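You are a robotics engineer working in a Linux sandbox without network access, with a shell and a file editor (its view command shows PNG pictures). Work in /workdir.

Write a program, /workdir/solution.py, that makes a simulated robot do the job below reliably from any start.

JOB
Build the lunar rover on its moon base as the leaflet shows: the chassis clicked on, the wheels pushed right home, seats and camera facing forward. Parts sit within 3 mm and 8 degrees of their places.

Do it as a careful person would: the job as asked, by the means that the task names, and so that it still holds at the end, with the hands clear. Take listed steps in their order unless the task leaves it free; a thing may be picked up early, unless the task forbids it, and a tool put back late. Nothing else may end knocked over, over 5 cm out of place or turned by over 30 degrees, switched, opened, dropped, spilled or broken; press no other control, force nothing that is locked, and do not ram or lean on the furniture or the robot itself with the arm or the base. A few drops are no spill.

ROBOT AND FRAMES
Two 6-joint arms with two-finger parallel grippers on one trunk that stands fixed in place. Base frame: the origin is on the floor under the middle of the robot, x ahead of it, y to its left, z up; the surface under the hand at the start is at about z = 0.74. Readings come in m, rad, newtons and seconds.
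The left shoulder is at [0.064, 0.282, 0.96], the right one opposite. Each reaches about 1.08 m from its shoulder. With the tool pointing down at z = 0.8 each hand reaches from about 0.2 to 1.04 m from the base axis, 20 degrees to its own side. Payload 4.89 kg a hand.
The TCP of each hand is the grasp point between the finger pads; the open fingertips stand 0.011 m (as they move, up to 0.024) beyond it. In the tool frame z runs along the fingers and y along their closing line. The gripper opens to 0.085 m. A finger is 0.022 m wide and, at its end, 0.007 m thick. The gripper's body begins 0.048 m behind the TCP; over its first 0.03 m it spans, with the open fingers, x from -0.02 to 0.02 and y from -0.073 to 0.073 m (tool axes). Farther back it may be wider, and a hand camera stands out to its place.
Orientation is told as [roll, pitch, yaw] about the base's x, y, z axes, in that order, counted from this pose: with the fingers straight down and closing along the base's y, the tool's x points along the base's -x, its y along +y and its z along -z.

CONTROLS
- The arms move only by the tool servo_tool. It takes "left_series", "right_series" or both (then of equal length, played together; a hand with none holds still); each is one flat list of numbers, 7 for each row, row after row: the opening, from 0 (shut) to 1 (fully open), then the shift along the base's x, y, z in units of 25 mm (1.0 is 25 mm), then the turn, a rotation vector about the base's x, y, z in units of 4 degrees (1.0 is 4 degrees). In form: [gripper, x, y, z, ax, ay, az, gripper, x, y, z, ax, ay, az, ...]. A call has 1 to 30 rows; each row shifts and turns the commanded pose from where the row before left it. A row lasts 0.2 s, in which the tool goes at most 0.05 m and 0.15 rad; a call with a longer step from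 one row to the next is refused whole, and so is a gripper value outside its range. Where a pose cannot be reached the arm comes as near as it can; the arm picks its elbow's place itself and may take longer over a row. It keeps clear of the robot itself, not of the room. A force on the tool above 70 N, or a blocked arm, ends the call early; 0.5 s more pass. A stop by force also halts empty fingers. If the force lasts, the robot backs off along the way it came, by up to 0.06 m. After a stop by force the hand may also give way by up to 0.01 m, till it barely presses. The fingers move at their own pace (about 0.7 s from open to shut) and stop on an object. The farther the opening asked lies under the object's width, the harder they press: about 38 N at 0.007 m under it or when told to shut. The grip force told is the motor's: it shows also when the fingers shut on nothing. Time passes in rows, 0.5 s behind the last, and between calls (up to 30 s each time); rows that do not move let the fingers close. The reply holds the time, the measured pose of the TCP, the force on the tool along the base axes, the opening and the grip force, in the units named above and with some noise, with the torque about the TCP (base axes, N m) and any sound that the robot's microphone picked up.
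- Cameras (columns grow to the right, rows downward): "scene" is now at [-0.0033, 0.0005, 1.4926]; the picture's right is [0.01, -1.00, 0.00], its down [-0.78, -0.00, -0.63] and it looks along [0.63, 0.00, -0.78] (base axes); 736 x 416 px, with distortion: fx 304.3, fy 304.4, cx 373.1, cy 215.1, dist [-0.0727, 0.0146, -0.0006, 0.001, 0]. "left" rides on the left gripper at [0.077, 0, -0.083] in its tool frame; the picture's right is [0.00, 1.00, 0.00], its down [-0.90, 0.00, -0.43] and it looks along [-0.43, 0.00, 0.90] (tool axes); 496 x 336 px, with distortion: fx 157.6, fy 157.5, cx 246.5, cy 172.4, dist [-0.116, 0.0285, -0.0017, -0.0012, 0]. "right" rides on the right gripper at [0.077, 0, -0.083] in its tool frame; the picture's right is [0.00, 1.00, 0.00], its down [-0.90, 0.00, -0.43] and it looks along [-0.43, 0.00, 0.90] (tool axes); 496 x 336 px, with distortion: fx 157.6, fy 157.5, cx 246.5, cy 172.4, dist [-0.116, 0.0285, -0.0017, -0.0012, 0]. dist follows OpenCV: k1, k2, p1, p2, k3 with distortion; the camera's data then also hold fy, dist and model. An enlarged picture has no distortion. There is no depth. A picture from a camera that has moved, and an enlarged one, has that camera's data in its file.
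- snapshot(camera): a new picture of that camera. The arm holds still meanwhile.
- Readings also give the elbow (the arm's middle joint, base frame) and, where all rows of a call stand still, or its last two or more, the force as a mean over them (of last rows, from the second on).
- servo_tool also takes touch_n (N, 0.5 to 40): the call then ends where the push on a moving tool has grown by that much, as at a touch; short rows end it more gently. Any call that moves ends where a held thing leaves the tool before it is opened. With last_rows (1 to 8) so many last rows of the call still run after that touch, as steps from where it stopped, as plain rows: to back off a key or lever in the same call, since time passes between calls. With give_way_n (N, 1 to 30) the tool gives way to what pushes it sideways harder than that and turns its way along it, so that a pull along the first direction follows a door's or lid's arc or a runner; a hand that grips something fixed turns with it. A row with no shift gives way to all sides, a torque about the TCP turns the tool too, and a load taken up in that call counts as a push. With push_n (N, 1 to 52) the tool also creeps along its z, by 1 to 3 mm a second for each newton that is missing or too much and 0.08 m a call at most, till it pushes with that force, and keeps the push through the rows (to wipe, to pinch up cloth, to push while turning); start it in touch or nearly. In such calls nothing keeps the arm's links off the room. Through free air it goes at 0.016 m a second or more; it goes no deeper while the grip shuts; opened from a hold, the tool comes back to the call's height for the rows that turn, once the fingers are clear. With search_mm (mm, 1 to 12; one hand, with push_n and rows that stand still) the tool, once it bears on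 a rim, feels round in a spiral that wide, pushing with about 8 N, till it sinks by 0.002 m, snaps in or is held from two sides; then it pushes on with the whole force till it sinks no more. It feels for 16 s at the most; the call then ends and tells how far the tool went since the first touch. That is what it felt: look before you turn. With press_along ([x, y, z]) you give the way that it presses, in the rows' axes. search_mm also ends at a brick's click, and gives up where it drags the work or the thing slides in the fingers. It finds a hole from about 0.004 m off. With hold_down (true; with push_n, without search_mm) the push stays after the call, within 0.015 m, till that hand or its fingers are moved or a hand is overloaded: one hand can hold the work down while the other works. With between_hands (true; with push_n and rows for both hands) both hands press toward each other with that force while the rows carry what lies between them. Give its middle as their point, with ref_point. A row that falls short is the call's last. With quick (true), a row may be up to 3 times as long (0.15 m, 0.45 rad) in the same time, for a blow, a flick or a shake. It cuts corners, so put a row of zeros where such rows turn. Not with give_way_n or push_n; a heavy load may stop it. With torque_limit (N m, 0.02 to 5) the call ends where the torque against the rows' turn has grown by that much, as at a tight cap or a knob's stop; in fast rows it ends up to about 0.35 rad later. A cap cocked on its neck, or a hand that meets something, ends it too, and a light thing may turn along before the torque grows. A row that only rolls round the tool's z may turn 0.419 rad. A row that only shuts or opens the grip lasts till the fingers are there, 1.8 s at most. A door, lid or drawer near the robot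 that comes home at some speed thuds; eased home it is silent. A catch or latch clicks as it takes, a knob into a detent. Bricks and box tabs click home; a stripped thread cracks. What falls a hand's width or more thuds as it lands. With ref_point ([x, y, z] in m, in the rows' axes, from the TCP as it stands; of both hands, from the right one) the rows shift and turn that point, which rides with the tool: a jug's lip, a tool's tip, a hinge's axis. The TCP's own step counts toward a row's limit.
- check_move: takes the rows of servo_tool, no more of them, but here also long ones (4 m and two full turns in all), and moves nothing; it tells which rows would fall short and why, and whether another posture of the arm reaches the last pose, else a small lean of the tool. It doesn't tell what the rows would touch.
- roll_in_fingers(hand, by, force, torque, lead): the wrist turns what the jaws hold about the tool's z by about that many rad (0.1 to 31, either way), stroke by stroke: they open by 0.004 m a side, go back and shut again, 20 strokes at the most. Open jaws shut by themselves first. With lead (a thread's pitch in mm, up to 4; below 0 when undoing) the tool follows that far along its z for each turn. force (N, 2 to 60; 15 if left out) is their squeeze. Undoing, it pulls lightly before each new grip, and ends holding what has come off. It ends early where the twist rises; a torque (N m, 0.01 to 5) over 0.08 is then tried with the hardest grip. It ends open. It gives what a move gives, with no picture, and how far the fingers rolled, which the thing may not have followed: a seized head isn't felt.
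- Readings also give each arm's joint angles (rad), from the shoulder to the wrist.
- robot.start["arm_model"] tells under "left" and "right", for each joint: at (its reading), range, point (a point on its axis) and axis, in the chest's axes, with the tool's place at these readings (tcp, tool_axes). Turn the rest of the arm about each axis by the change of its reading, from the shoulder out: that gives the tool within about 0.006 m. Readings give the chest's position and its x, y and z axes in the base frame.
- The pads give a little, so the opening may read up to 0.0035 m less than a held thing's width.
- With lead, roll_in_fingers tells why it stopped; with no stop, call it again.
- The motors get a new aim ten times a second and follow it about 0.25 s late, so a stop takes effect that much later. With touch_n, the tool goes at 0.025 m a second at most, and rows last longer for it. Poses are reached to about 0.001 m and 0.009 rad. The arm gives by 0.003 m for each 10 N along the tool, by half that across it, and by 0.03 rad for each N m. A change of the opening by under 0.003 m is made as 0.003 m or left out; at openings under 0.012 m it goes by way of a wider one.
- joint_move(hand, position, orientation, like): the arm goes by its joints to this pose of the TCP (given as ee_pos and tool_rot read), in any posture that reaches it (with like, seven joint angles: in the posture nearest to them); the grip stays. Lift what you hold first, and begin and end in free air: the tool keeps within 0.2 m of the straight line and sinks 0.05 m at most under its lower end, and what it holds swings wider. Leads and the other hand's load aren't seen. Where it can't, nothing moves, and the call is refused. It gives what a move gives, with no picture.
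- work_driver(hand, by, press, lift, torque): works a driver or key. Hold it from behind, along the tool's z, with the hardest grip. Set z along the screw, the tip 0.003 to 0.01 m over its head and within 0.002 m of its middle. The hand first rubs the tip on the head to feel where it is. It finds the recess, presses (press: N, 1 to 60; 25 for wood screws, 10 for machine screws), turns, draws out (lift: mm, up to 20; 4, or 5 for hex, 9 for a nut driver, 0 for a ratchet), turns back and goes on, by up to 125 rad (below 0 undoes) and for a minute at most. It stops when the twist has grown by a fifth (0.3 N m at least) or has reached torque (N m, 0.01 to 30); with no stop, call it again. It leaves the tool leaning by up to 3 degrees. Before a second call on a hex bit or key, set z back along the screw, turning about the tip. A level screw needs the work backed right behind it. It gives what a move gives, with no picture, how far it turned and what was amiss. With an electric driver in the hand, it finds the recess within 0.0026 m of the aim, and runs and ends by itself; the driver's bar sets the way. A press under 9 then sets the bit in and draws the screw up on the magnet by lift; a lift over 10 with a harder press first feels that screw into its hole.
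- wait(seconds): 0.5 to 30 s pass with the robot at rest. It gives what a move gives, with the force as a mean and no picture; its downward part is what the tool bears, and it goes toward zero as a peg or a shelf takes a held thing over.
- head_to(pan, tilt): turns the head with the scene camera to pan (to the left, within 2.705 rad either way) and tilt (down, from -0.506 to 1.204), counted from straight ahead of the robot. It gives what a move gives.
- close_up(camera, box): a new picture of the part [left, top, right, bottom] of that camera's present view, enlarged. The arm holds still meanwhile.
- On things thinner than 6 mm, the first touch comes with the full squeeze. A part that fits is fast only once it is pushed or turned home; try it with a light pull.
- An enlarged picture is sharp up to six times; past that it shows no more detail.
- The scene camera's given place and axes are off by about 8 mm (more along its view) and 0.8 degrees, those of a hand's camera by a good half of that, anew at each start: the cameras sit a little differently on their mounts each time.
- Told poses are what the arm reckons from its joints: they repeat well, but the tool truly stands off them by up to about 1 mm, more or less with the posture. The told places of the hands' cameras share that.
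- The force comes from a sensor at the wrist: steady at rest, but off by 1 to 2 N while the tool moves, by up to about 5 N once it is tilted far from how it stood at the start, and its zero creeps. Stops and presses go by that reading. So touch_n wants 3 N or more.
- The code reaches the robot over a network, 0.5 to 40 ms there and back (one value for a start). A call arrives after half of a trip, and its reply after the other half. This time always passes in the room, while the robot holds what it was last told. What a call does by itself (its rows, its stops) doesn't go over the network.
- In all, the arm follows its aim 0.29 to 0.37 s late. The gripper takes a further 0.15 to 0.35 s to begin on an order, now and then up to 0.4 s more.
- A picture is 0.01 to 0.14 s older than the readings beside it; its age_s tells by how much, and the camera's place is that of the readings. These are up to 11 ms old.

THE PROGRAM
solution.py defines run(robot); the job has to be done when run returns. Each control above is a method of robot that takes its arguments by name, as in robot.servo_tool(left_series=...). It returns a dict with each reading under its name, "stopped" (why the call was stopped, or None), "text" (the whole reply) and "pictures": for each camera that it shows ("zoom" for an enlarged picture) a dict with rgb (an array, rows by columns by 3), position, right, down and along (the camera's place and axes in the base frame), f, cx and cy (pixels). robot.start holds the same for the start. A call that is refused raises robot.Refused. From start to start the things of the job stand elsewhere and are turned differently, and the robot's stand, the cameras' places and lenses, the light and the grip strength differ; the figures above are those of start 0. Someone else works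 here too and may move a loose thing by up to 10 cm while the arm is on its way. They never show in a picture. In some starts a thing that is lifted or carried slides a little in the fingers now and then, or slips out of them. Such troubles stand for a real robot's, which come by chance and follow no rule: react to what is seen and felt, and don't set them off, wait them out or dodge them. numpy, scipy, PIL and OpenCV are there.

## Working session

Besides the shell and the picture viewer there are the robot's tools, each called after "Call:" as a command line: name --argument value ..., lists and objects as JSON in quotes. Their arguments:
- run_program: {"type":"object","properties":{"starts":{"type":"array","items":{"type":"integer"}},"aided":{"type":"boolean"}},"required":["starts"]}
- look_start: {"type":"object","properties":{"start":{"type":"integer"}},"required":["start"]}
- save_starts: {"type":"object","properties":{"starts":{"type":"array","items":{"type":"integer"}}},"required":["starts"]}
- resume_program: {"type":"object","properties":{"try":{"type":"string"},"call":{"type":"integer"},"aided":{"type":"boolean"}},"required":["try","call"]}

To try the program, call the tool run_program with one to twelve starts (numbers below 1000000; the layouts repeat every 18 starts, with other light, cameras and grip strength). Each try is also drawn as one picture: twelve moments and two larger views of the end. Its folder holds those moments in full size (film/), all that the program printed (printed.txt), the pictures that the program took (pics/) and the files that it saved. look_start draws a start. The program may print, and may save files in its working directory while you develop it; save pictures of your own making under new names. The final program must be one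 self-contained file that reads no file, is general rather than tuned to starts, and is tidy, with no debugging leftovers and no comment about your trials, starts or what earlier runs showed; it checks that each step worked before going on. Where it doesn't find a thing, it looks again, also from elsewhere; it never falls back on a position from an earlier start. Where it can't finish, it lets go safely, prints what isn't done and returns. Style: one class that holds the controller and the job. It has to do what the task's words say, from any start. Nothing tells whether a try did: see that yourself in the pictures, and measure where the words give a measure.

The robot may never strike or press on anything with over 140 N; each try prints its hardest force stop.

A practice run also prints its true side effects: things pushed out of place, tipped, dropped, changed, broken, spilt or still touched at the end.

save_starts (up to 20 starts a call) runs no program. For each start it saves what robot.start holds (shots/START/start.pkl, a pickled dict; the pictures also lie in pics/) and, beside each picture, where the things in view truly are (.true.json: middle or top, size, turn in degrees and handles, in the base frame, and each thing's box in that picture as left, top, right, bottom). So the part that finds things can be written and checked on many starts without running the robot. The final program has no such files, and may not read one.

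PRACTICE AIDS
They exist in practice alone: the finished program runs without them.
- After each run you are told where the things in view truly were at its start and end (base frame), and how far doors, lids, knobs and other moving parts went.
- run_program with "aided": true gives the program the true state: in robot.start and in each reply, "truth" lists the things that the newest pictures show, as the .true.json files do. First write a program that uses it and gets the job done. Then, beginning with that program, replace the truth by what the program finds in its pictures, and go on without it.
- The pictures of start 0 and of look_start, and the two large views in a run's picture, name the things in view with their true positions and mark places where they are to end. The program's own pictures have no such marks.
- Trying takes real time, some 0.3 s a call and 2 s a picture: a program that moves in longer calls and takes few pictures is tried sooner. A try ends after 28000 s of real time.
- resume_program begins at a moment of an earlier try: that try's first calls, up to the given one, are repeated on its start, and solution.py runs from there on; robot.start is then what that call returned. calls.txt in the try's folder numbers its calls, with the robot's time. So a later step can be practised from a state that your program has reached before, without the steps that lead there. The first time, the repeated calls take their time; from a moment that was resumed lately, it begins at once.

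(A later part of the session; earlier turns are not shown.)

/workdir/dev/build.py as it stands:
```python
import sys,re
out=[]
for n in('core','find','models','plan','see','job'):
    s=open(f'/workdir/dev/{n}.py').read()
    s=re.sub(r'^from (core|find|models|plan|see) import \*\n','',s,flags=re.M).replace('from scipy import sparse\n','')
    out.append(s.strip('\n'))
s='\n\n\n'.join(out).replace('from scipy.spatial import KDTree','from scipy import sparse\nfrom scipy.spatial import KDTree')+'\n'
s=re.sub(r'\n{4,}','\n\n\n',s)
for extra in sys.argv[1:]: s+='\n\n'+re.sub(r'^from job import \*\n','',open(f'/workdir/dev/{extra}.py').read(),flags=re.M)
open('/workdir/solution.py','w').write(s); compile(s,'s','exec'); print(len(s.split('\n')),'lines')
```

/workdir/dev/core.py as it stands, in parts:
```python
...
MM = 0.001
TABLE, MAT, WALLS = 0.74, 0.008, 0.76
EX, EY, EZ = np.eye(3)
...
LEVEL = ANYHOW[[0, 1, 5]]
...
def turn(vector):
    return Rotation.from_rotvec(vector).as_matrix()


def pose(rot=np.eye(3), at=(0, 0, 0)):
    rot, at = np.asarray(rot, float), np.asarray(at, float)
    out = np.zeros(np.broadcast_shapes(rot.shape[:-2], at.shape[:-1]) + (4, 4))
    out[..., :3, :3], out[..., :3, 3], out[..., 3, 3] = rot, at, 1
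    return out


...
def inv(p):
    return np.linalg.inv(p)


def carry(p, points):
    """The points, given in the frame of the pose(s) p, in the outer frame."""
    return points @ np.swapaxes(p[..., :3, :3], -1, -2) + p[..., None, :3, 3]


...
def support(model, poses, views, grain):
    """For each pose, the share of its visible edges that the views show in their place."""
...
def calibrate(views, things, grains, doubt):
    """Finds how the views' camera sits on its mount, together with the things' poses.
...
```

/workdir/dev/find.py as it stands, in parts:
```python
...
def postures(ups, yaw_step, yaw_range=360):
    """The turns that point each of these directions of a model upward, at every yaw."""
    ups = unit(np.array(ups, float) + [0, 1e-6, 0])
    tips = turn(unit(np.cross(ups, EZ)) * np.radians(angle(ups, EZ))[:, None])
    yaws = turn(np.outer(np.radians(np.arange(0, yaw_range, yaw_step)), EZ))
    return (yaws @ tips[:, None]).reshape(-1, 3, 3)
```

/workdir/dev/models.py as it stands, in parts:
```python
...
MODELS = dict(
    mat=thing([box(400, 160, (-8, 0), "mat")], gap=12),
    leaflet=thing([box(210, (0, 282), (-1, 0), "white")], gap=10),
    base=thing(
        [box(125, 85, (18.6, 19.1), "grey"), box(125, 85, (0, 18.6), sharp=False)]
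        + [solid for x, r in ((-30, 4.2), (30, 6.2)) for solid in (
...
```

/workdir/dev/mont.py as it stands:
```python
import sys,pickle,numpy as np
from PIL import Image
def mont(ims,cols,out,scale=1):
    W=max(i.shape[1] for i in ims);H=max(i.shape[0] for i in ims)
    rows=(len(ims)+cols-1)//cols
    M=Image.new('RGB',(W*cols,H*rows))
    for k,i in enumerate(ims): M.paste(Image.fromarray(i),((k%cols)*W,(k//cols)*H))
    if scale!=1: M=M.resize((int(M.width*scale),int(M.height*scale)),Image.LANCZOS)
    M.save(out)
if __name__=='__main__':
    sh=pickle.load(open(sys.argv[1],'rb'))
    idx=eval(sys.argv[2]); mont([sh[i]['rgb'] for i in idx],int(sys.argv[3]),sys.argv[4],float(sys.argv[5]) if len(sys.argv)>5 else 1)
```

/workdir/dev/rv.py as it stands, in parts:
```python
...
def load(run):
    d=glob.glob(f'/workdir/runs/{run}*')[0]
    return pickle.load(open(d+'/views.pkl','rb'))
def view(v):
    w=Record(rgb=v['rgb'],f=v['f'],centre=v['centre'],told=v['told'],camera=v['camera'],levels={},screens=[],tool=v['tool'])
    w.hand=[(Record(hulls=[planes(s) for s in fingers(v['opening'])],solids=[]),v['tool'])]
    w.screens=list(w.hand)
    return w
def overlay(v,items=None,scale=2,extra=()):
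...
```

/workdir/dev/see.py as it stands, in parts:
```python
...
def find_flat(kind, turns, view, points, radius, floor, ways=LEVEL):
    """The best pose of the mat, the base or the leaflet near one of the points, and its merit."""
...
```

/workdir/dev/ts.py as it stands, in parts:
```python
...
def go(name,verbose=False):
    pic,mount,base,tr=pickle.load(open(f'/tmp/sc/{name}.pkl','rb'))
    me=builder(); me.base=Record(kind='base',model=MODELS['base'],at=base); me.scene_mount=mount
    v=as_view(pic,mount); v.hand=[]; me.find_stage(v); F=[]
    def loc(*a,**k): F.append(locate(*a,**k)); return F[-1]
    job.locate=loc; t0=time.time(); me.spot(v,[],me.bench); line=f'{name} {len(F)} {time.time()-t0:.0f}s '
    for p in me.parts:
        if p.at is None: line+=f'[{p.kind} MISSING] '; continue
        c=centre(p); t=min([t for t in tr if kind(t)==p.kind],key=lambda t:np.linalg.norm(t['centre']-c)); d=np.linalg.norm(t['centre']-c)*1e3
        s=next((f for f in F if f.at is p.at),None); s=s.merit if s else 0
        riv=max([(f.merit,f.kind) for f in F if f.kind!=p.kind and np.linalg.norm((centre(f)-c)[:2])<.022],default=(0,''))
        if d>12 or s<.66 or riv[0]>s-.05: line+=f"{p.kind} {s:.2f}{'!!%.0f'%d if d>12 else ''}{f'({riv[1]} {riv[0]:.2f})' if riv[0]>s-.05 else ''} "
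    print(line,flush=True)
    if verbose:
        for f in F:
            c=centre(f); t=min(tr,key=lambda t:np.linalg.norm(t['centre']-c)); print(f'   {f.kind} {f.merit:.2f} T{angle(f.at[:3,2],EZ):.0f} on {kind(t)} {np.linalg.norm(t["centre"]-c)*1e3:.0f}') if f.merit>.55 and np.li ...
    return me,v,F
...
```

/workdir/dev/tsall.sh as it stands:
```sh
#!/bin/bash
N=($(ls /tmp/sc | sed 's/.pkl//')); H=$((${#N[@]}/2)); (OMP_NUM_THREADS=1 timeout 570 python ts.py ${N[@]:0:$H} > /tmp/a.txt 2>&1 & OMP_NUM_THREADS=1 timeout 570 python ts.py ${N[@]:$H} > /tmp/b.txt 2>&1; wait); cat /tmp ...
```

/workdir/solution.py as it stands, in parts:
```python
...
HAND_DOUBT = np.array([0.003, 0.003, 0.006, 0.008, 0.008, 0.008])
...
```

```bash
cd /workdir/dev; export PYTHONPATH=.:$PYTHONPATH; sed -i 's/me.scene_mount=mount$/me.scene_mount=mount; me.calibrated=True/' ts.py; ./tsall.sh; python build.py debug; wc -l ../solution.py
```

```text
018_start0 34 14s 
018_start1 34 14s wheel 0.55(dish 0.53) 
018_start3 39 15s console 0.64 
019_start0 34 14s roof 0.64!!13 mast 0.79!!12 
019_start2 34 14s wheel 0.54 
019_start3 39 16s console 0.63 
019_start4 34 14s wheel 0.57 wheel 0.57 wheel 0.57 roof 0.64 
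019_start5 34 15s wheel 0.61 
019_start6 34 14s wheel 0.55(dish 0.54) 
L0 34 15s wheel 0.58 wheel 0.60(dish 0.57) roof 0.63!!15 
L1 34 14s wheel 0.53(dish 0.50) 
L10 38 16s chest 0.61!!19 
L11 43 18s wheel 0.62 wheel 0.65 wheel 0.66 seat 0.58 console 0.62 
L12 34 14s 
L13 40 16s wheel 0.55 wheel 0.56 wheel 0.56 wheel 0.64 battery 0.64 roof 0.60 
L14 34 14s wheel 0.61 
L15 34 14s 
L16 34 14s wheel 0.59 
L17 34 15s wheel 0.54 wheel 0.65 roof 0.66 
L2 40 17s wheel 0.55 wheel 0.55 wheel 0.66 battery 0.66 
L3 34 14s console 0.65 
L4 34 14s wheel 0.57 wheel 0.59 seat 0.65 roof 0.62 
L5 34 15s wheel 0.57 wheel 0.59(dish 0.56) wheel 0.60 wheel 0.65 
L6 34 14s wheel 0.54(dish 0.54) wheel 0.61 
L7 34 14s wheel 0.54 console 0.65 roof 0.63 
L8 39 16s battery 0.65(camera 0.63) roof 0.62 
L9 34 14s mast 0.78!!17 
1906 lines
1905 ../solution.py
```

Call:
run_program --starts '[2043,2017,2018,2020,2021,2024]'

```text
start 2043: the program ran to its end; ended at 1072 s after 628 calls; force stops 0; side effects: none; picture: runs/035_start2043/film.png
truly, at the start (base frame, m): moon base middle [0.693, -0.028, 0.772], turned -89.0 degrees; rover wheel middle [0.497, -0.299, 0.772], turned -90.0 degrees; rover wheel middle [0.557, -0.299, 0.772], turned -90.0 degrees; rover wheel middle [0.497, -0.399, 0.772], turned -90.0 degrees; rover wheel middle [0.557, -0.399, 0.772], turned -90.0 degrees; rover seat middle [0.643, 0.276, 0.767], turned 74.0 degrees; rover seat middle [0.467, 0.316, 0.759], turned -108.0 degrees; control console middle [0.548, 0.227, 0.763], turned 42.0 degrees; sample chest middle [0.468, 0.235, 0.758], turned -29.0 degrees; rover camera middle [0.516, 0.118, 0.767], turned 12.0 degrees; battery block middle [0.516, 0.023, 0.763], turned 137.0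 degrees; solar roof middle [0.646, -0.241, 0.755], turned -177.0 degrees; aerial mast middle [0.822, -0.384, 0.748], turned 92.0 degrees; aerial dish middle [0.691, -0.497, 0.763], turned -115.0 degrees; rover chassis middle [0.706, 0.187, 0.76], turned -179.0 degrees; rover board middle [0.612, -0.1, 0.748], turned -90.0 degrees
truly, at the end (base frame, m): moon base middle [0.693, -0.028, 0.772], turned -89.0 degrees; rover wheel middle [0.734, 0.037, 0.793], turned -88.0 degrees; rover wheel middle [0.648, 0.035, 0.793], turned -88.0 degrees; rover wheel middle [0.738, -0.091, 0.793], turned -88.0 degrees; rover wheel middle [0.652, -0.093, 0.793], turned -88.0 degrees; rover seat middle [0.679, -0.037, 0.819], turned -88.0 degrees; rover seat middle [0.708, -0.036, 0.819], turned -88.0 degrees; control console middle [0.692, -0.006, 0.815], turned -88.0 degrees; sample chest middle [0.692, 0.027, 0.81], turned -88.0 degrees; rover camera middle [0.69, 0.065, 0.819], turned -88.0 degrees; battery block middle [0.694, -0.08, 0.815], turned 92.0 degrees; solar roof middle [0.694, -0.081, 0.829], turned -88.0 degrees; aerial mast middle [0.695, -0.116, 0.836], turned 106.0 degrees; aerial dish middle [0.695, -0.116, 0.877], turned -83.0 degrees; rover chassis middle [0.693, -0.028, 0.8], turned -88.0 degrees
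Setback: the mast isn't where it was
Setback: the mast isn't where it was
The rover is built.

start 2017: the program ran to its end; ended at 924 s after 523 calls; force stops 0; side effects: none; picture: runs/035_start2017/film.png
truly, at the start (base frame, m): moon base middle [0.672, -0.072, 0.772], turned 170.0 degrees; rover wheel middle [0.55, -0.307, 0.772], turned -90.0 degrees; rover wheel middle [0.61, -0.307, 0.772], turned -90.0 degrees; rover wheel middle [0.55, -0.407, 0.772], turned -90.0 degrees; rover wheel middle [0.61, -0.407, 0.772], turned -90.0 degrees; rover seat middle [0.593, 0.236, 0.767], turned -10.0 degrees; rover seat middle [0.515, 0.285, 0.767], turned 31.0 degrees; control console middle [0.649, 0.136, 0.763], turned -4.0 degrees; sample chest middle [0.594, 0.291, 0.758], turned 121.0 degrees; rover camera middle [0.634, 0.088, 0.767], turned 106.0 degrees; battery block middle [0.58, 0.073, 0.763], turned -119.0 degrees; solar roof middle [0.691, -0.342, 0.755], turned 14.0 degrees; aerial mast middle [0.581, -0.211, 0.784], turned -143.0 degrees; aerial dish middle [0.822, -0.398, 0.763], turned 111.0 degrees; rover chassis middle [0.788, 0.205, 0.76], turned -10.0 degrees; rover board middle [0.665, -0.108, 0.748], turned -90.0 degrees
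truly, at the end (base frame, m): moon base middle [0.672, -0.073, 0.772], turned 170.0 degrees; rover wheel middle [0.728, -0.126, 0.793], turned -10.0 degrees; rover wheel middle [0.743, -0.041, 0.793], turned -10.0 degrees; rover wheel middle [0.602, -0.104, 0.793], turned -10.0 degrees; rover wheel middle [0.617, -0.019, 0.793], turned -10.0 degrees; rover seat middle [0.666, -0.057, 0.819], turned 171.0 degrees; rover seat middle [0.661, -0.085, 0.819], turned 171.0 degrees; control console middle [0.694, -0.076, 0.815], turned 170.0 degrees; sample chest middle [0.726, -0.082, 0.81], turned 170.0 degrees; rover camera middle [0.763, -0.089, 0.819], turned 170.0 degrees; battery block middle [0.621, -0.064, 0.815], turned 170.0 degrees; solar roof middle [0.621, -0.064, 0.829], turned -10.0 degrees; aerial mast middle [0.586, -0.058, 0.836], turned -165.0 degrees; aerial dish middle [0.585, -0.058, 0.877], turned 147.0 degrees; rover chassis middle [0.672, -0.073, 0.8], turned 170.0 degrees
The rover is built.

start 2018: the program ran to its end; ended at 917 s after 521 calls; force stops 0; side effects: none; picture: runs/035_start2018/film.png
truly, at the start (base frame, m): moon base middle [0.641, -0.052, 0.772], turned -175.0 degrees; rover wheel middle [0.532, -0.207, 0.772], turned -91.0 degrees; rover wheel middle [0.592, -0.209, 0.772], turned -91.0 degrees; rover wheel middle [0.529, -0.307, 0.772], turned -91.0 degrees; rover wheel middle [0.589, -0.309, 0.772], turned -91.0 degrees; rover seat middle [0.608, 0.37, 0.767], turned -115.0 degrees; rover seat middle [0.514, 0.334, 0.767], turned 21.0 degrees; control console middle [0.607, 0.261, 0.763], turned -101.0 degrees; sample chest middle [0.546, 0.39, 0.758], turned -53.0 degrees; rover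 camera middle [0.624, 0.144, 0.767], turned 89.0 degrees; battery block middle [0.492, 0.249, 0.762], turned 111.0 degrees; solar roof middle [0.703, -0.364, 0.755], turned 25.0 degrees; aerial mast middle [0.807, 0.096, 0.784], turned -155.0 degrees; aerial dish middle [0.492, -0.355, 0.763], turned -174.0 degrees; rover chassis middle [0.729, 0.272, 0.76], turned 96.0 degrees; rover board middle [0.651, -0.011, 0.748], turned -91.0 degrees
truly, at the end (base frame, m): moon base middle [0.641, -0.053, 0.772], turned -175.0 degrees; rover wheel middle [0.709, -0.09, 0.793], turned 5.0 degrees; rover wheel middle [0.701, -0.004, 0.793], turned 5.0 degrees; rover wheel middle [0.581, -0.102, 0.793], turned -174.0 degrees; rover wheel middle [0.573, -0.016, 0.793], turned 5.0 degrees; rover seat middle [0.634, -0.068, 0.819], turned -175.0 degrees; rover seat middle [0.631, -0.039, 0.819], turned -174.0 degrees; control console middle [0.663, -0.051, 0.815], turned -174.0 degrees; sample chest middle [0.696, -0.048, 0.81], turned 6.0 degrees; rover camera middle [0.733, -0.045, 0.819], turned -175.0 degrees; battery block middle [0.589, -0.058, 0.815], turned -175.0 degrees; solar roof middle [0.589, -0.058, 0.829], turned 5.0 degrees; aerial mast middle [0.554, -0.061, 0.836], turned -124.0 degrees; aerial dish middle [0.553, -0.061, 0.877], turned -139.0 degrees; rover chassis middle [0.641, -0.053, 0.8], turned -175.0 degrees
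The rover is built.

start 2020: the program ran to its end; ended at 937 s after 529 calls; force stops 0; side effects: none; picture: runs/035_start2020/film.png
truly, at the start (base frame, m): moon base middle [0.632, 0.1, 0.772], turned -90.0 degrees; rover wheel middle [0.497, -0.099, 0.772], turned -90.0 degrees; rover wheel middle [0.557, -0.099, 0.772], turned -90.0 degrees; rover wheel middle [0.497, -0.199, 0.772], turned -90.0 degrees; rover wheel middle [0.557, -0.199, 0.772], turned -90.0 degrees; rover seat middle [0.548, 0.421, 0.767], turned -84.0 degrees; rover seat middle [0.467, 0.488, 0.767], turned 157.0 degrees; control console middle [0.518, 0.323, 0.763], turned -45.0 degrees; sample chest middle [0.552, 0.507, 0.756], turned -21.0 degrees; rover camera middle [0.573, 0.283, 0.767], turned -108.0 degrees; battery block middle [0.467, 0.04, 0.763], turned 123.0 degrees; solar roof middle [0.605, -0.278, 0.755], turned -84.0 degrees; aerial mast middle [0.633, -0.16, 0.784], turned -82.0 degrees; aerial dish middle [0.644, -0.096, 0.763], turned 128.0 degrees; rover chassis middle [0.748, 0.398, 0.76], turned -13.0 degrees; folded blue t-shirt middle [0.837, 0.69, 0.771], turned -89.0 degrees
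truly, at the end (base frame, m): moon base middle [0.632, 0.1, 0.772], turned -90.0 degrees; rover wheel middle [0.675, 0.164, 0.793], turned -90.0 degrees; rover wheel middle [0.588, 0.164, 0.793], turned -90.0 degrees; rover wheel middle [0.675, 0.036, 0.793], turned -90.0 degrees; rover wheel middle [0.588, 0.036, 0.793], turned -90.0 degrees; rover seat middle [0.617, 0.091, 0.819], turned -90.0 degrees; rover seat middle [0.646, 0.091, 0.819], turned -90.0 degrees; control console middle [0.631, 0.122, 0.815], turned -90.0 degrees; sample chest middle [0.631, 0.155, 0.81], turned -90.0 degrees; rover camera middle [0.632, 0.193, 0.819], turned -90.0 degrees; battery block middle [0.632, 0.048, 0.815], turned 90.0 degrees; solar roof middle [0.632, 0.048, 0.829], turned 90.0 degrees; aerial mast middle [0.631, 0.012, 0.836], turned -11.0 degrees; aerial dish middle [0.631, 0.012, 0.877], turned 143.0 degrees; rover chassis middle [0.632, 0.1, 0.8], turned -90.0 degrees
The rover is built.

start 2021: the program ran to its end; ended at 924 s after 521 calls; force stops 0; side effects: none; picture: runs/035_start2021/film.png
truly, at the start (base frame, m): moon base middle [0.567, 0.063, 0.772], turned -92.0 degrees; rover wheel middle [0.426, -0.131, 0.772], turned -92.0 degrees; rover wheel middle [0.486, -0.133, 0.772], turned -92.0 degrees; rover wheel middle [0.423, -0.231, 0.772], turned -92.0 degrees; rover wheel middle [0.483, -0.233, 0.772], turned -92.0 degrees; rover seat middle [0.502, 0.45, 0.767], turned 174.0 degrees; rover seat middle [0.451, 0.386, 0.767], turned 1.0 degrees; control console middle [0.512, 0.375, 0.763], turned 72.0 degrees; sample chest middle [0.458, 0.337, 0.758], turned 62.0 degrees; rover camera middle [0.507, 0.285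, 0.767], turned -14.0 degrees; battery block middle [0.707, 0.341, 0.763], turned -172.0 degrees; solar roof middle [0.407, 0.043, 0.755], turned 66.0 degrees; aerial mast middle [0.447, -0.054, 0.784], turned -92.0 degrees; aerial dish middle [0.677, -0.146, 0.763], turned 173.0 degrees; rover chassis middle [0.615, 0.332, 0.76], turned -89.0 degrees; rover board middle [0.547, 0.064, 0.748], turned -92.0 degrees
truly, at the end (base frame, m): moon base middle [0.567, 0.063, 0.772], turned -92.0 degrees; rover wheel middle [0.612, 0.126, 0.793], turned -92.0 degrees; rover wheel middle [0.525, 0.128, 0.793], turned -92.0 degrees; rover wheel middle [0.608, -0.002, 0.793], turned -92.0 degrees; rover wheel middle [0.522, 0.0, 0.793], turned -92.0 degrees; rover seat middle [0.581, 0.053, 0.819], turned -91.0 degrees; rover seat middle [0.552, 0.054, 0.819], turned -92.0 degrees; control console middle [0.568, 0.085, 0.815], turned -92.0 degrees; sample chest middle [0.568, 0.118, 0.81], turned -92.0 degrees; rover camera middle [0.57, 0.155, 0.819], turned -92.0 degrees; battery block middle [0.565, 0.011, 0.815], turned 88.0 degrees; solar roof middle [0.565, 0.011, 0.829], turned 88.0 degrees; aerial mast middle [0.564, -0.025, 0.836], turned -38.0 degrees; aerial dish middle [0.564, -0.026, 0.877], turned -173.0 degrees; rover chassis middle [0.567, 0.063, 0.8], turned -92.0 degrees
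The rover is built.

start 2024: the program ran to its end; ended at 538 s after 292 calls; force stops 0; side effects: none; picture: runs/035_start2024/film.png
truly, at the start (base frame, m): moon base middle [0.582, -0.05, 0.772], turned -90.0 degrees; rover wheel middle [0.447, -0.248, 0.772], turned -90.0 degrees; rover wheel middle [0.507, -0.248, 0.772], turned -90.0 degrees; rover wheel middle [0.447, -0.348, 0.772], turned -90.0 degrees; rover wheel middle [0.507, -0.348, 0.772], turned -90.0 degrees; rover seat middle [0.483, 0.3, 0.767], turned -105.0 degrees; rover seat middle [0.423, 0.302, 0.767], turned 31.0 degrees; control console middle [0.513, 0.348, 0.763], turned -2.0 degrees; sample chest middle [0.463, 0.213, 0.758], turned 25.0 degrees; rover camera middle [0.499, 0.159, 0.767], turned -141.0 degrees; battery block middle [0.39, 0.114, 0.76], turned -93.0 degrees; solar roof middle [0.714, -0.308, 0.755], turned -175.0 degrees; aerial mast middle [0.71, -0.106, 0.784], turned 52.0 degrees; aerial dish middle [0.473, -0.48, 0.756], turned -151.0 degrees; rover chassis middle [0.622, 0.22, 0.76], turned -87.0 degrees; rover board middle [0.562, -0.05, 0.748], turned -90.0 degrees
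truly, at the end (base frame, m): moon base middle [0.582, -0.05, 0.772], turned -90.0 degrees; rover wheel middle [0.447, -0.248, 0.772], turned -90.0 degrees; rover wheel middle [0.507, -0.248, 0.772], turned -90.0 degrees; rover wheel middle [0.447, -0.348, 0.772], turned -90.0 degrees; rover wheel middle [0.507, -0.348, 0.772], turned -90.0 degrees; rover seat middle [0.483, 0.3, 0.767], turned -105.0 degrees; rover seat middle [0.423, 0.302, 0.767], turned 31.0 degrees; control console middle [0.513, 0.348, 0.763], turned -2.0 degrees; sample chest middle [0.463, 0.213, 0.758], turned 25.0 degrees; rover camera middle [0.499, 0.159, 0.767], turned -141.0 degrees; battery block middle [0.39, 0.114, 0.76], turned -93.0 degrees; solar roof middle [0.714, -0.308, 0.755], turned -175.0 degrees; aerial mast middle [0.71, -0.106, 0.784], turned 52.0 degrees; aerial dish middle [0.473, -0.48, 0.756], turned -151.0 degrees; rover chassis middle [0.622, 0.22, 0.76], turned -87.0 degrees
Setback: the chassis isn't where it was
Setback: the chassis isn't where it was
Setback: the chassis isn't where it was
Setback: the chassis isn't where it was
Setback: the chassis isn't where it was
Setback: the chassis isn't where it was
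Setback: the chassis isn't where it was
Setback: the chassis can't be gripped where it lies
Not done: chassis, front left wheel, front right wheel, rear left wheel, rear right wheel, left seat, right seat, console, chest, camera, battery, roof, mast, dish, the chassis' click
```

```bash
cd /workdir/runs; head -60 035_start2024/log.txt | cut -c1-220; echo; grep -n -A40 "STEP mast" 035_start2043/log.txt | cut -c1-200 | head -70
```

```text
   8 # 15  flat mat 0.47 [546.8  -37.61 748.  ]
   8 # 15  flat leaflet 0.79 [794.37 -97.35 740.34]
   9 # 15  flat base 0.85 [578.67 -45.88 748.  ]
  18 # 27  flat base 0.53 [594.77 -57.22 748.  ]
  19 # 28 calib left [-0.62 -0.21 -8.84] 
  28 # 39  flat base 0.62 [584.88 -56.82 748.  ]
  28 # 40 calib right [ 1.78  2.88 -6.65] 
  28 # 40  flat base 0.88 [578.67 -45.88 748.  ]
  29 # 40  flat mat 0.71 [561.68 -49.38 748.  ]
  29 # 40  flat leaflet 0.79 [ 798.84 -101.57  740.34]
  29 # 40  still base True [0.89]
  72 # 40 spot () 43s chassis[626 223] wheel[ 507 -248] wheel[ 508 -348] wheel[ 447 -248] wheel[ 447 -348] seat[482 301] seat[423 303] console[512 348] chest[466 215] camera[501 160] battery[392 115] roof[ 714 -305] mast
  72 # 40 STEP chassis
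  90 # 47  locate chassis n2 m0.54 lead0.10 T1 [627.64 220.74 761.84]  8.0s
 102 # 55  locate camera n2 m0.55 lead0.08 T9 [500.7  153.48 769.66]  5.1s
 105 # 55  locate dish n2 m0.32 lead0.05 T112 [503.06 155.51 773.6 ]  2.7s
 105 # 55  plan chassis side1 ax1 c0.6 tilt 1/0 0.3s
 109 # 58  realign d[ 3.  -4.8  0.5] s0.18 
 109 # 58 SETBACK Setback("the chassis isn't where it was") sup 0.18350563109959298 ['build', 'take']
 117 # 72  flat mat 0.71 [561.68 -49.39 748.  ]
 117 # 72  flat leaflet 0.79 [ 798.84 -101.61  740.34]
 117 # 72  still base True [0.89]
 117 # 72  still chassis False [0.41]
 121 # 72 spot () 3s chassis[626 223] wheel[ 507 -248] wheel[ 508 -348] wheel[ 447 -248] wheel[ 447 -348] seat[482 301] seat[423 303] console[512 348] chest[466 215] camera[501 153] battery[392 115] roof[ 714 -305] mast[
 121 # 72 STEP chassis
 131 # 79  locate chassis n2 m0.53 lead0.16 T1 [627.3  220.8  761.97]  4.8s
 131 # 79  plan chassis side1 ax1 c1.3 tilt 1/0 0.1s
 134 # 81  realign d[ 3.  -5.1  0.6] s0.17 
 134 # 81 SETBACK Setback("the chassis isn't where it was") sup 0.17358342506986663 ['build', 'take']
 141 # 95  flat mat 0.71 [561.67 -49.39 748.  ]
 142 # 95  flat leaflet 0.79 [ 798.83 -101.6   740.34]
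 142 # 95  still base True [0.89]
 142 # 95  still chassis False [0.41]
 146 # 95 spot () 4s chassis[625 222] wheel[ 507 -248] wheel[ 508 -348] wheel[ 447 -248] wheel[ 447 -348] seat[482 301] seat[423 303] console[512 348] chest[466 215] camera[501 153] battery[392 115] roof[ 714 -305] mast[
 146 # 95 STEP chassis
 160 #102  locate chassis n2 m0.54 lead0.10 T1 [627.41 220.84 761.72]  8.1s
 160 #102  plan chassis side1 ax1 c2.1 tilt 1/0 0.2s
 164 #106  realign d[ 3.1 -4.7  0.5] s0.17 
 164 #106 SETBACK Setback("the chassis isn't where it was") sup 0.1728409054583724 ['build', 'take']
 172 #120  flat mat 0.71 [561.67 -49.39 748.  ]
 172 #120  flat leaflet 0.79 [ 798.84 -101.6   740.34]
 172 #120  still base True [0.89]
 172 #120  still chassis False [0.42]
 176 #120 spot () 3s chassis[625 222] wheel[ 507 -248] wheel[ 508 -348] wheel[ 447 -248] wheel[ 447 -348] seat[482 301] seat[423 303] console[512 348] chest[466 215] camera[501 153] battery[392 115] roof[ 714 -305] mast[
 176 #120 STEP chassis
 186 #126  locate chassis n2 m0.54 lead0.14 T1 [627.16 220.74 761.8 ]  4.3s
 186 #126  plan chassis side1 ax1 c2.7 tilt 1/0 0.1s
 191 #130  realign d[ 0.7  0.5 -0.1] s0.08 
 191 #130 SETBACK Setback("the chassis isn't where it was") sup 0.07976278202143279 ['build', 'take']
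 198 #144  flat mat 0.71 [561.67 -49.39 748.  ]
 198 #144  flat leaflet 0.79 [ 798.84 -101.6   740.34]
 198 #144  still base True [0.89]
 198 #144  still chassis False [0.42]
 201 #144 spot () 3s chassis[625 222] wheel[ 507 -248] wheel[ 508 -348] wheel[ 447 -248] wheel[ 447 -348] seat[482 301] seat[423 303] console[512 348] chest[466 215] camera[501 153] battery[392 115] roof[ 714 -305] mast[
 201 #144 STEP chassis
 212 #150  locate chassis n2 m0.54 lead0.17 T1 [627.24 220.75 761.85]  5.4s
 212 #150  plan chassis side1 ax1 c3.4 tilt 1/0 0.1s
 216 #152  realign d[ 3.5 -5.   0.5] s0.18 
 216 #152 SETBACK Setback("the chassis isn't where it was") sup 0.18407778480539833 ['build', 'take']
 223 #167  flat mat 0.71 [561.67 -49.39 748.  ]

207: 583 #471 STEP mast
208- 588 #478  locate mast n2 m0.89 lead0.42 T95 [ 821.35 -383.99  747.67]  0.6s
209- 588 #478  plan mast NONE 0.2s
210- 588 #478  plan mast NONE 0.2s
211- 588 #478  plan mast NONE 0.2s
212- 588 #478  plan mast NONE 0.0s
213- 588 #478  plan mast NONE 0.0s
214- 588 #478  plan mast side-1 ax1 c1.1 tilt 5/0 0.1s
215- 592 #481  realign d[-0.1 -0.2 -0. ] s0.84 
216- 595 #487  realign d[ 0.3 -0.4  0. ] s0.71 
217- 595 #488  took mast w11.6 f20.3
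218- 599 #490   contact 4 [256.3  11.6 -30.3] F [0.  0.5 0. ]
219: 599 #492 STEP mast
220- 603 #498  locate mast n2 m0.59 lead0.00 T111 [ 717.63 -246.47  761.36]  1.2s
221- 608 #502  locate mast n3 m0.57 lead0.57 T106 [ 718.67 -248.29  758.61]  2.4s
222- 608 #502  plan mast side-1 ax1 c10.4 tilt 46/60 0.4s
223- 610 #505  realign d[-0.3 -0.6  0. ] s0.33 
224- 610 #505 SETBACK Setback("the mast isn't where it was") sup 0.33161025113188425 ['build', 'take']
225- 618 #520  flat mat 0.75 [ 609.95 -100.38  748.  ]
226- 619 #520  flat leaflet 0.79 [ 830.52 -101.61  740.34]
227- 619 #520  still base True [0.88]
228- 619 #520 spot () 0s mast[ 719 -248] dish[ 692 -499] mem 359
229- 627 #528  rover d[-0.6  0.3] yaw-0.02 sup 0.70 
230: 630 #528 STEP mast
231- 635 #532  locate mast n2 m0.69 lead0.69 T101 [ 719.01 -247.62  758.12]  1.0s
232- 635 #532  plan mast side-1 ax1 c10.4 tilt 41/60 0.3s
233- 637 #534  realign d[-0.  -0.3  0. ] s0.71 
234- 637 #534 SETBACK Setback("the mast isn't where it was") sup 0.7142520774747387 ['build', 'take']
235- 645 #549  flat mat 0.75 [ 609.96 -100.38  748.  ]
236- 645 #549  flat leaflet 0.79 [ 830.53 -101.61  740.34]
237- 645 #549  still base True [0.88]
238- 645 #549 spot () 0s mast[ 719 -248] dish[ 692 -499] mem 359
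239- 654 #557  rover d[ 0.1 -0.1] yaw0.00 sup 0.70 
240: 656 #557 STEP mast
241- 660 #561  locate mast n2 m0.77 lead0.77 T94 [ 719.86 -249.23  755.96]  1.1s
242- 661 #561  plan mast side-1 ax1 c11.5 tilt 34/60 0.5s
243- 664 #565  realign d[-0.  -0.3  0. ] s0.78 
244- 667 #570  realign d[ 0.2  0.2 -0. ] s0.74 
245- 667 #571  took mast w11.6 f18.2
246- 670 #574  held d[ 0. -0.  0.] r-0.0 sup 0.72/0.72/0.76 
247- 672 #574  rover d[ 0.3 -1.4] yaw0.06 sup 0.58 
248- 676 #580  held d[ 0. -0.  0.] r0.0 sup 0.69/0.69/0.71 
249- 678 #580  rover d[0.3 0.3] yaw0.03 sup 0.54 
250- 681 #582   contact 4.5 [87.8 -0.2 21.5] F [-0.8  1.2 -0.8]
251- 685 #583   contact 6.5 [-7.335141219899283e-22, -2.4369495775496604e-22, -0.999999999999995] 1 [87.6  0.4 11.4] F [-0.1  0.3  5.1]
252- 688 #584   contact 6.5 [-7.335141219899283e-22, -2.4369495775496604e-22, -0.999999999999995] 1 [87.5  0.6 11.3] F [-0.9  0.6  5.6]
253- 693 #589  rover d[-0.1 -0.1] yaw0.04 sup 0.59 
254- 693 #589  in_place mast n1 True [0.69 0.71 0.71 0.49 0.4  0.67]
255- 693 #589 STEP dish
256- 696 #593  locate dish n2 m0.93 lead0.26 T0 [ 690.79 -496.48  762.9 ]  0.9s
257- 697 #593  plan dish side-1 ax1 c-1.0 tilt 0/0 0.8s
258- 699 #596  realign d[-0.2 -0.2 -0. ] s0.88 
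259- 701 #601  realign d[ 0.2 -0.4  0. ] s0.76 
260- 702 #602  took dish w47.6 f20.4
261- 705 #606  held d[0. 0. 0.] r0.0 sup 0.58/0.61/0.74 
262- 707 #606  rover d[-0.5  1.3] yaw-0.12 sup 0.64 
263- 710 #610  held d[-0.1 -0.  -0.1] r-0.0 sup 0.62/0.61/0.78 
264- 712 #610  rover d[ 0.3 -0.2] yaw-0.03 sup 0.63 
265- 716 #612   contact 4.5 [88.3  0.7 73.6] F [-0.2  1.2  1.1]
266- 719 #613   contact 6.5 [-7.339829861916938e-22, -2.422791274026169e-22, -0.9999999999999944] 1 [88.6  1.  73.4] F [0.4 1.1 6. ]
267- 723 #619  rover d[-0.3  0.3] yaw0.01 sup 0.66 
268- 723 #619  in_place dish n1 True [0.76 0.77 0.77 0.77 0.39 0.78]
269- 732 #626  rover d[ 0.  -0.3] yaw0.05 sup 0.71 
270- 737 #628 END [] t 1071.9
```

```bash
cd /workdir/dev; export PYTHONPATH=.:$PYTHONPATH; cat > t43.py <<'P'
"""collect the hand calibration views of all debug runs"""
from rv import *
import os,re
os.makedirs('/tmp/hc',exist_ok=True)
for d in sorted(glob.glob('/workdir/runs/0[23]*')):
    n=os.path.basename(d)
    if int(n[:3])<24 or n[:3] in('030','031','032','033') or not os.path.exists(d+'/views.pkl') or os.path.exists(f'/tmp/hc/{n}.pkl'): continue
    V=pickle.load(open(d+'/views.pkl','rb'))[:11]
    pickle.dump(V,open(f'/tmp/hc/{n}.pkl','wb'))
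print(len(os.listdir('/tmp/hc')))
V=pickle.load(open('/tmp/hc/035_start2024.pkl','rb'))
print([next(a for k,a,_ in v['things'] if k=='base')[:3,3].round(4) for v in V])
base=next(a for k,a,_ in V[10]['things'] if k=='base'); b5=next(a for k,a,_ in V[5]['things'] if k=='base')
ims=[]
for v in V[:4]:
    v=dict(v,camera=v['told']@inv(V[10]['told'])@V[10]['camera']); ims.append(overlay(v,[(MODELS['base'],b5)],scale=1.6))
mont(ims,2,'/tmp/o.png')
P
python t43.py; grep -h "flat base" ../runs/02[4-9]*/log.txt ../runs/035*/log.txt | awk '$2=="#" && $3>20 && $3<42 {print $6}' | sort | head -20 | tr '\n' ' '; grep -h calib ../runs/02[4-9]*/log.txt ../runs/035*/log.txt | cut -c1-60 | awk '{print $8}' | sort -n | tr '\n' ' '
```

```text
42
[array([ 0.5787, -0.0459,  0.748 ]), array([ 0.5787, -0.0459,  0.748 ]), array([ 0.5787, -0.0459,  0.748 ]), array([ 0.5787, -0.0459,  0.748 ]), array([ 0.5787, -0.0459,  0.748 ]), array([ 0.5867, -0.053 ,  0.748 ]), array([ 0.5867, -0.053 ,  0.748 ]), array([ 0.5867, -0.053 ,  0.748 ]), array([ 0.5867, -0.053 ,  0.748 ]), array([ 0.5867, -0.053 ,  0.748 ]), array([ 0.5827, -0.0493,  0.748 ])]
0.51 0.52 0.52 0.52 0.53 0.53 0.53 0.53 0.53 0.53 0.55 0.55 0.55 0.55 0.55 0.56 0.56 0.56 0.56 0.57 -9.81] -9.2 -9.05] -8.84] -8.66] -7.8 -7.39] -5.86] -5.14] -4.4 -3.94] -3.51] -3.35] -3.18] -3.09] -3.05] -2.38] -1.94 -1.37] -0.96 -0.91] -0.86] -0.76] -0.71 -0.59 -0.43] -0.35] -0.28 -0.24] -0.06 0. 0.12 0.16 0.21] 0.28 0.34] 0.35 0.37] 0.52 0.59] 0.81 1.03] 1.22] 1.33 1.9 2.02] 2.15] 2.29 2.33] 2.38 2.43 2.67 2.8 2.88 2.9 3.04] 3.09] 3.46] 3.63 3.77] 3.78] 4. 4.23 4.37 4.4 4.45] 4.47] 4.65 4.95] 5.51] 5.57] 5.86] 5.86] 6.3 6.4 6.52] 7.1 8.12] 8.41] 9.25] 9.47] 10.2 10.66] 13.94] 
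```

View /tmp/o.png

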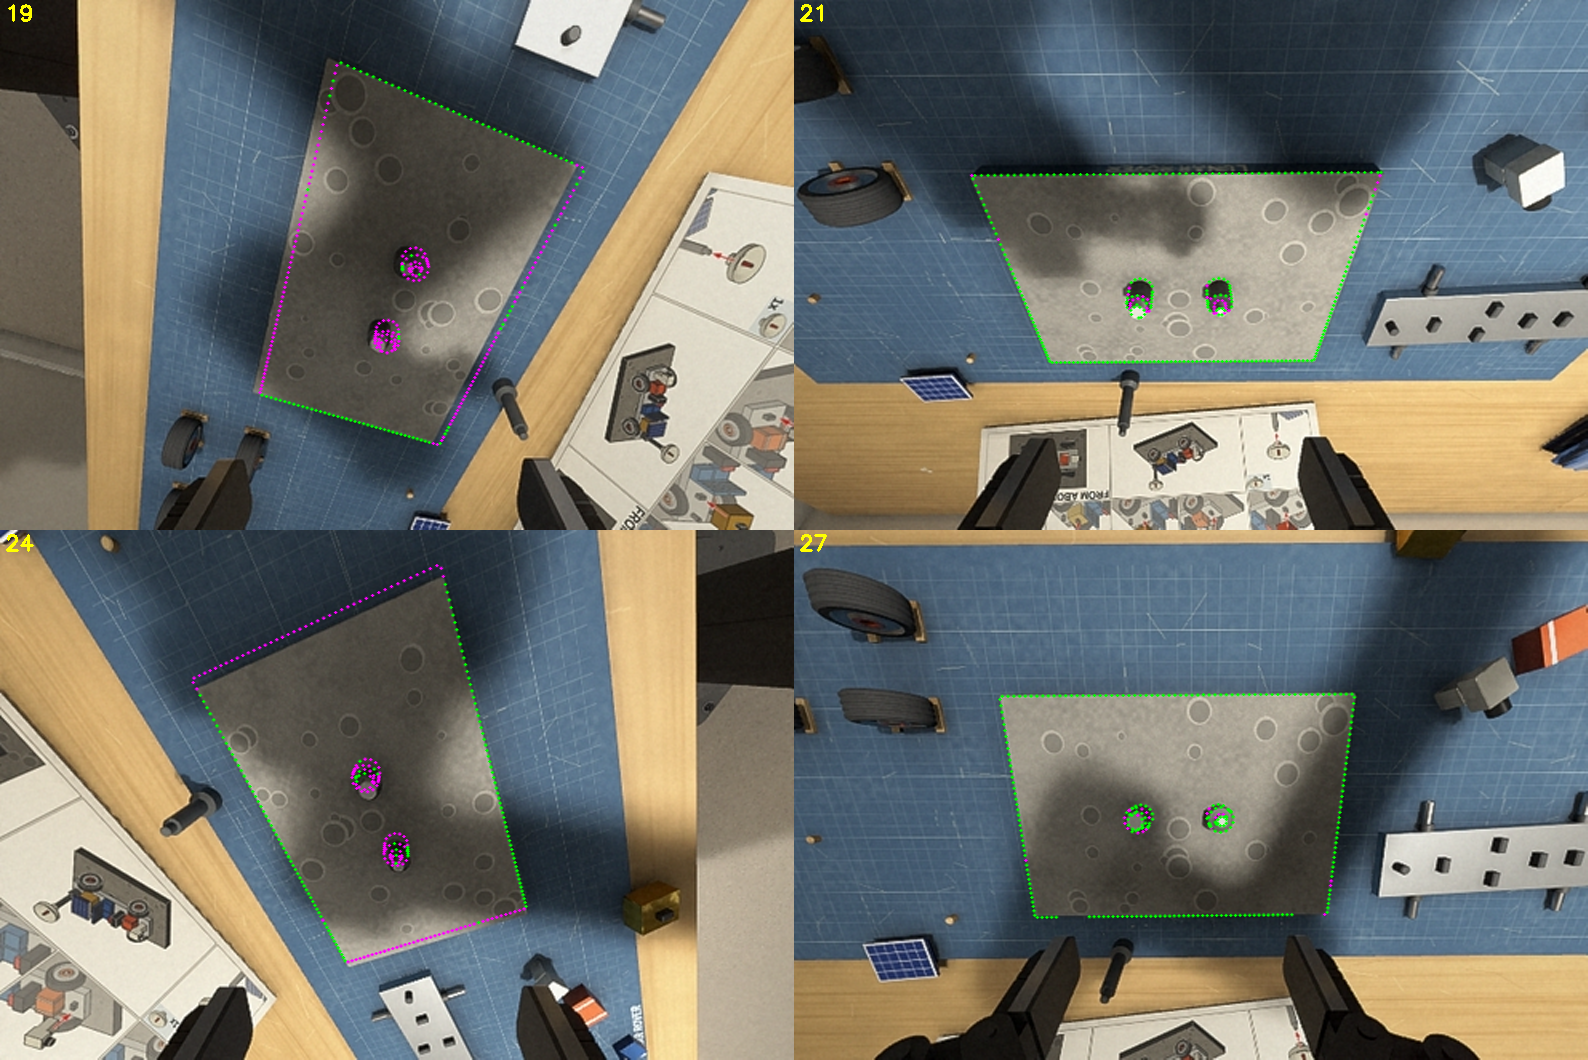

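```bash
cd /workdir/dev; export PYTHONPATH=.:$PYTHONPATH OMP_NUM_THREADS=1; cat > t44.py <<'P'
"""hand calibration offline; args: method noise shard"""
from rv import *
import os,sys,time
np.set_printoptions(precision=2,suppress=True)
model=MODELS['base']
def old(views,point):
    at,_=find_flat("base", postures([EZ], 4, 180), views[-1], [point], 0.04, TABLE + MAT)
    return calibrate(views, [(model, at, LEVEL)], [3 * MM, 1.5 * MM, 0], HAND_DOUBT)
def more(views,point):
    at,_=find_flat("base", postures([EZ], 4, 180), views[-1], [point], 0.04, TABLE + MAT)
    return calibrate(views, [(model, at, LEVEL)], MM*np.array([6,4,3,2,1.5,0]), HAND_DOUBT)
def mean(views,point):
    ats=[find_flat("base", postures([EZ], 4, 180), v, [point], 0.04, TABLE + MAT)[0] for v in views]
    at=pose(ats[-1][:3,:3],np.mean([ats[0][:3,3],ats[2][:3,3]],0))
    return calibrate(views, [(model, at, LEVEL)], MM*np.array([6,4,3,2,1.5,0]), HAND_DOUBT)
def new(views,point):
    mount,at=hand_eye(views,point); return mount,[at]
method,noise,shard=globals()[sys.argv[1]],float(sys.argv[2]),int(sys.argv[3]); R=np.random.default_rng(shard)
for n in sorted(os.listdir('/tmp/hc'))[shard::2]:
    V=pickle.load(open('/tmp/hc/'+n,'rb'))
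    for k in (0,5):
        N=pose(turn(R.normal(0,.006*noise,3)),R.normal(0,1,3)*[.003,.003,.006]*noise)
        views=[view(dict(v,told=v['told']@N,camera=v['told']@N)) for v in V[k:k+4]]
        point=carry(next(a for kk,a,_ in V[0]['things'] if kk=='base'),model.middle[None])[0]
        t=time.time(); mount,(at,)=method(views,point); m=N@mount
        s=np.array([support(model,at,[v],0)[0] for v in views])
        print(n[:-4],k,f'min {s.min():.2f} all {support(model,at,views,0)[0]:.2f}',s,(at[:2,3]*1e3).round(1),(m[:3,3]*1e3).round(1),(Rotation.from_matrix(m[:3,:3]).as_rotvec()*1e3).round(),f'{time.time()-t:.1f}s',flush=True)
P
cat > t44s.sh <<'P'
#!/bin/bash
export PYTHONPATH=.:$PYTHONPATH OMP_NUM_THREADS=1
(timeout 280 python t44.py $1 $2 0 > /tmp/a.txt 2>&1 & timeout 280 python t44.py $1 $2 1 > /tmp/b.txt 2>&1; wait); cat /tmp/a.txt /tmp/b.txt | sort -k4 > /tmp/hcal.txt
echo "== $1 $2: $(wc -l < /tmp/hcal.txt) cases, $(awk '$4<0.6' /tmp/hcal.txt | wc -l) under 0.6"; head -${3:-4} /tmp/hcal.txt
P
chmod +x t44s.sh; ./t44s.sh old 0 6; ./t44s.sh old 1.5 2; ./t44s.sh more 0; ./t44s.sh more 1.5; ./t44s.sh mean 1.5
```

```text
== old 0: 84 cases, 1 under 0.6
035_start2024 0 min 0.38 all 0.58 [0.38 0.73 0.46 0.8 ] [586.6 -52.9] [-0.5 -0.4 -8.9] [15.  3.  1.] 0.2s
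025_start112 0 min 0.76 all 0.82 [0.87 0.81 0.83 0.76] [632.1 100.3] [-0.7  2.   8.4] [2. 2. 0.] 0.2s
035_start2043 0 min 0.77 all 0.79 [0.77 0.78 0.8  0.81] [693.  -28.5] [-0.2  0.8 -0.9] [-3.  4.  5.] 0.2s
025_start111 0 min 0.77 all 0.80 [0.82 0.77 0.81 0.78] [667.5  57.6] [ 1.4  4.2 -6.3] [ 2.  1. -2.] 0.2s
029_start165 5 min 0.77 all 0.82 [0.8  0.77 0.85 0.85] [669.4  57.9] [ 0.5  4.4 -2.3] [-2. -2. -5.] 0.2s
026_start118 0 min 0.77 all 0.83 [0.84 0.77 0.85 0.83] [663.9 -20.3] [-1.1  0.6 13.9] [-7. -3. -2.] 0.2s
== old 1.5: 84 cases, 14 under 0.6
029_start164 0 min 0.07 all 0.48 [0.07 0.62 0.46 0.7 ] [648.6 -39.3] [8.3 4.2 0.2] [ 9. -1. -8.] 0.2s
026_start124 5 min 0.18 all 0.41 [0.18 0.48 0.52 0.48] [627.8  32.8] [ 1.1 -3.8  1.2] [-9.  1. 15.] 0.2s
== more 0: 84 cases, 0 under 0.6
025_start112 0 min 0.76 all 0.82 [0.87 0.81 0.83 0.76] [632.1 100.3] [-0.7  2.   8.4] [2. 1. 0.] 0.3s
035_start2043 0 min 0.77 all 0.79 [0.77 0.78 0.8  0.81] [693.  -28.5] [-0.2  0.8 -0.9] [-3.  4.  5.] 0.3s
025_start111 0 min 0.77 all 0.80 [0.82 0.77 0.81 0.78] [667.5  57.6] [ 1.4  4.2 -6.3] [ 2.  1. -2.] 0.3s
029_start165 5 min 0.77 all 0.82 [0.8  0.77 0.85 0.85] [669.4  57.9] [ 0.5  4.4 -2.3] [-2. -2. -5.] 0.3s
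== more 1.5: 84 cases, 1 under 0.6
029_start164 5 min 0.33 all 0.42 [0.4  0.33 0.52 0.43] [649.7 -51.9] [4.7 2.  2.2] [ -3.   3. -13.] 0.3s
025_start111 0 min 0.76 all 0.79 [0.81 0.76 0.81 0.78] [667.5  57.5] [-0.6  4.8 -6.1] [ 4.  7. -3.] 0.3s
026_start118 0 min 0.76 all 0.82 [0.84 0.76 0.85 0.83] [663.8 -20.3] [-1.1  0.8 14. ] [-7. -6. 10.] 0.3s
027_start140 0 min 0.76 all 0.82 [0.86 0.76 0.84 0.82] [582.5  -0.1] [ 0.1  2.4 -7.3] [  7.  -3. -11.] 0.3s
== mean 1.5: 84 cases, 1 under 0.6
026_start124 5 min 0.13 all 0.35 [0.84 0.2  0.13 0.21] [642.1  18. ] [-7.  -8.   0.9] [ 5. -8.  9.] 0.6s
025_start111 0 min 0.76 all 0.79 [0.81 0.76 0.81 0.78] [667.5  57.5] [-0.6  4.8 -6.1] [ 4.  7. -3.] 0.7s
026_start118 0 min 0.76 all 0.82 [0.84 0.76 0.85 0.83] [663.8 -20.3] [-1.1  0.8 14. ] [-7. -6. 10.] 0.6s
027_start140 0 min 0.76 all 0.82 [0.86 0.76 0.84 0.82] [582.5  -0.1] [ 0.1  2.4 -7.3] [  7.  -3. -11.] 0.6s
```

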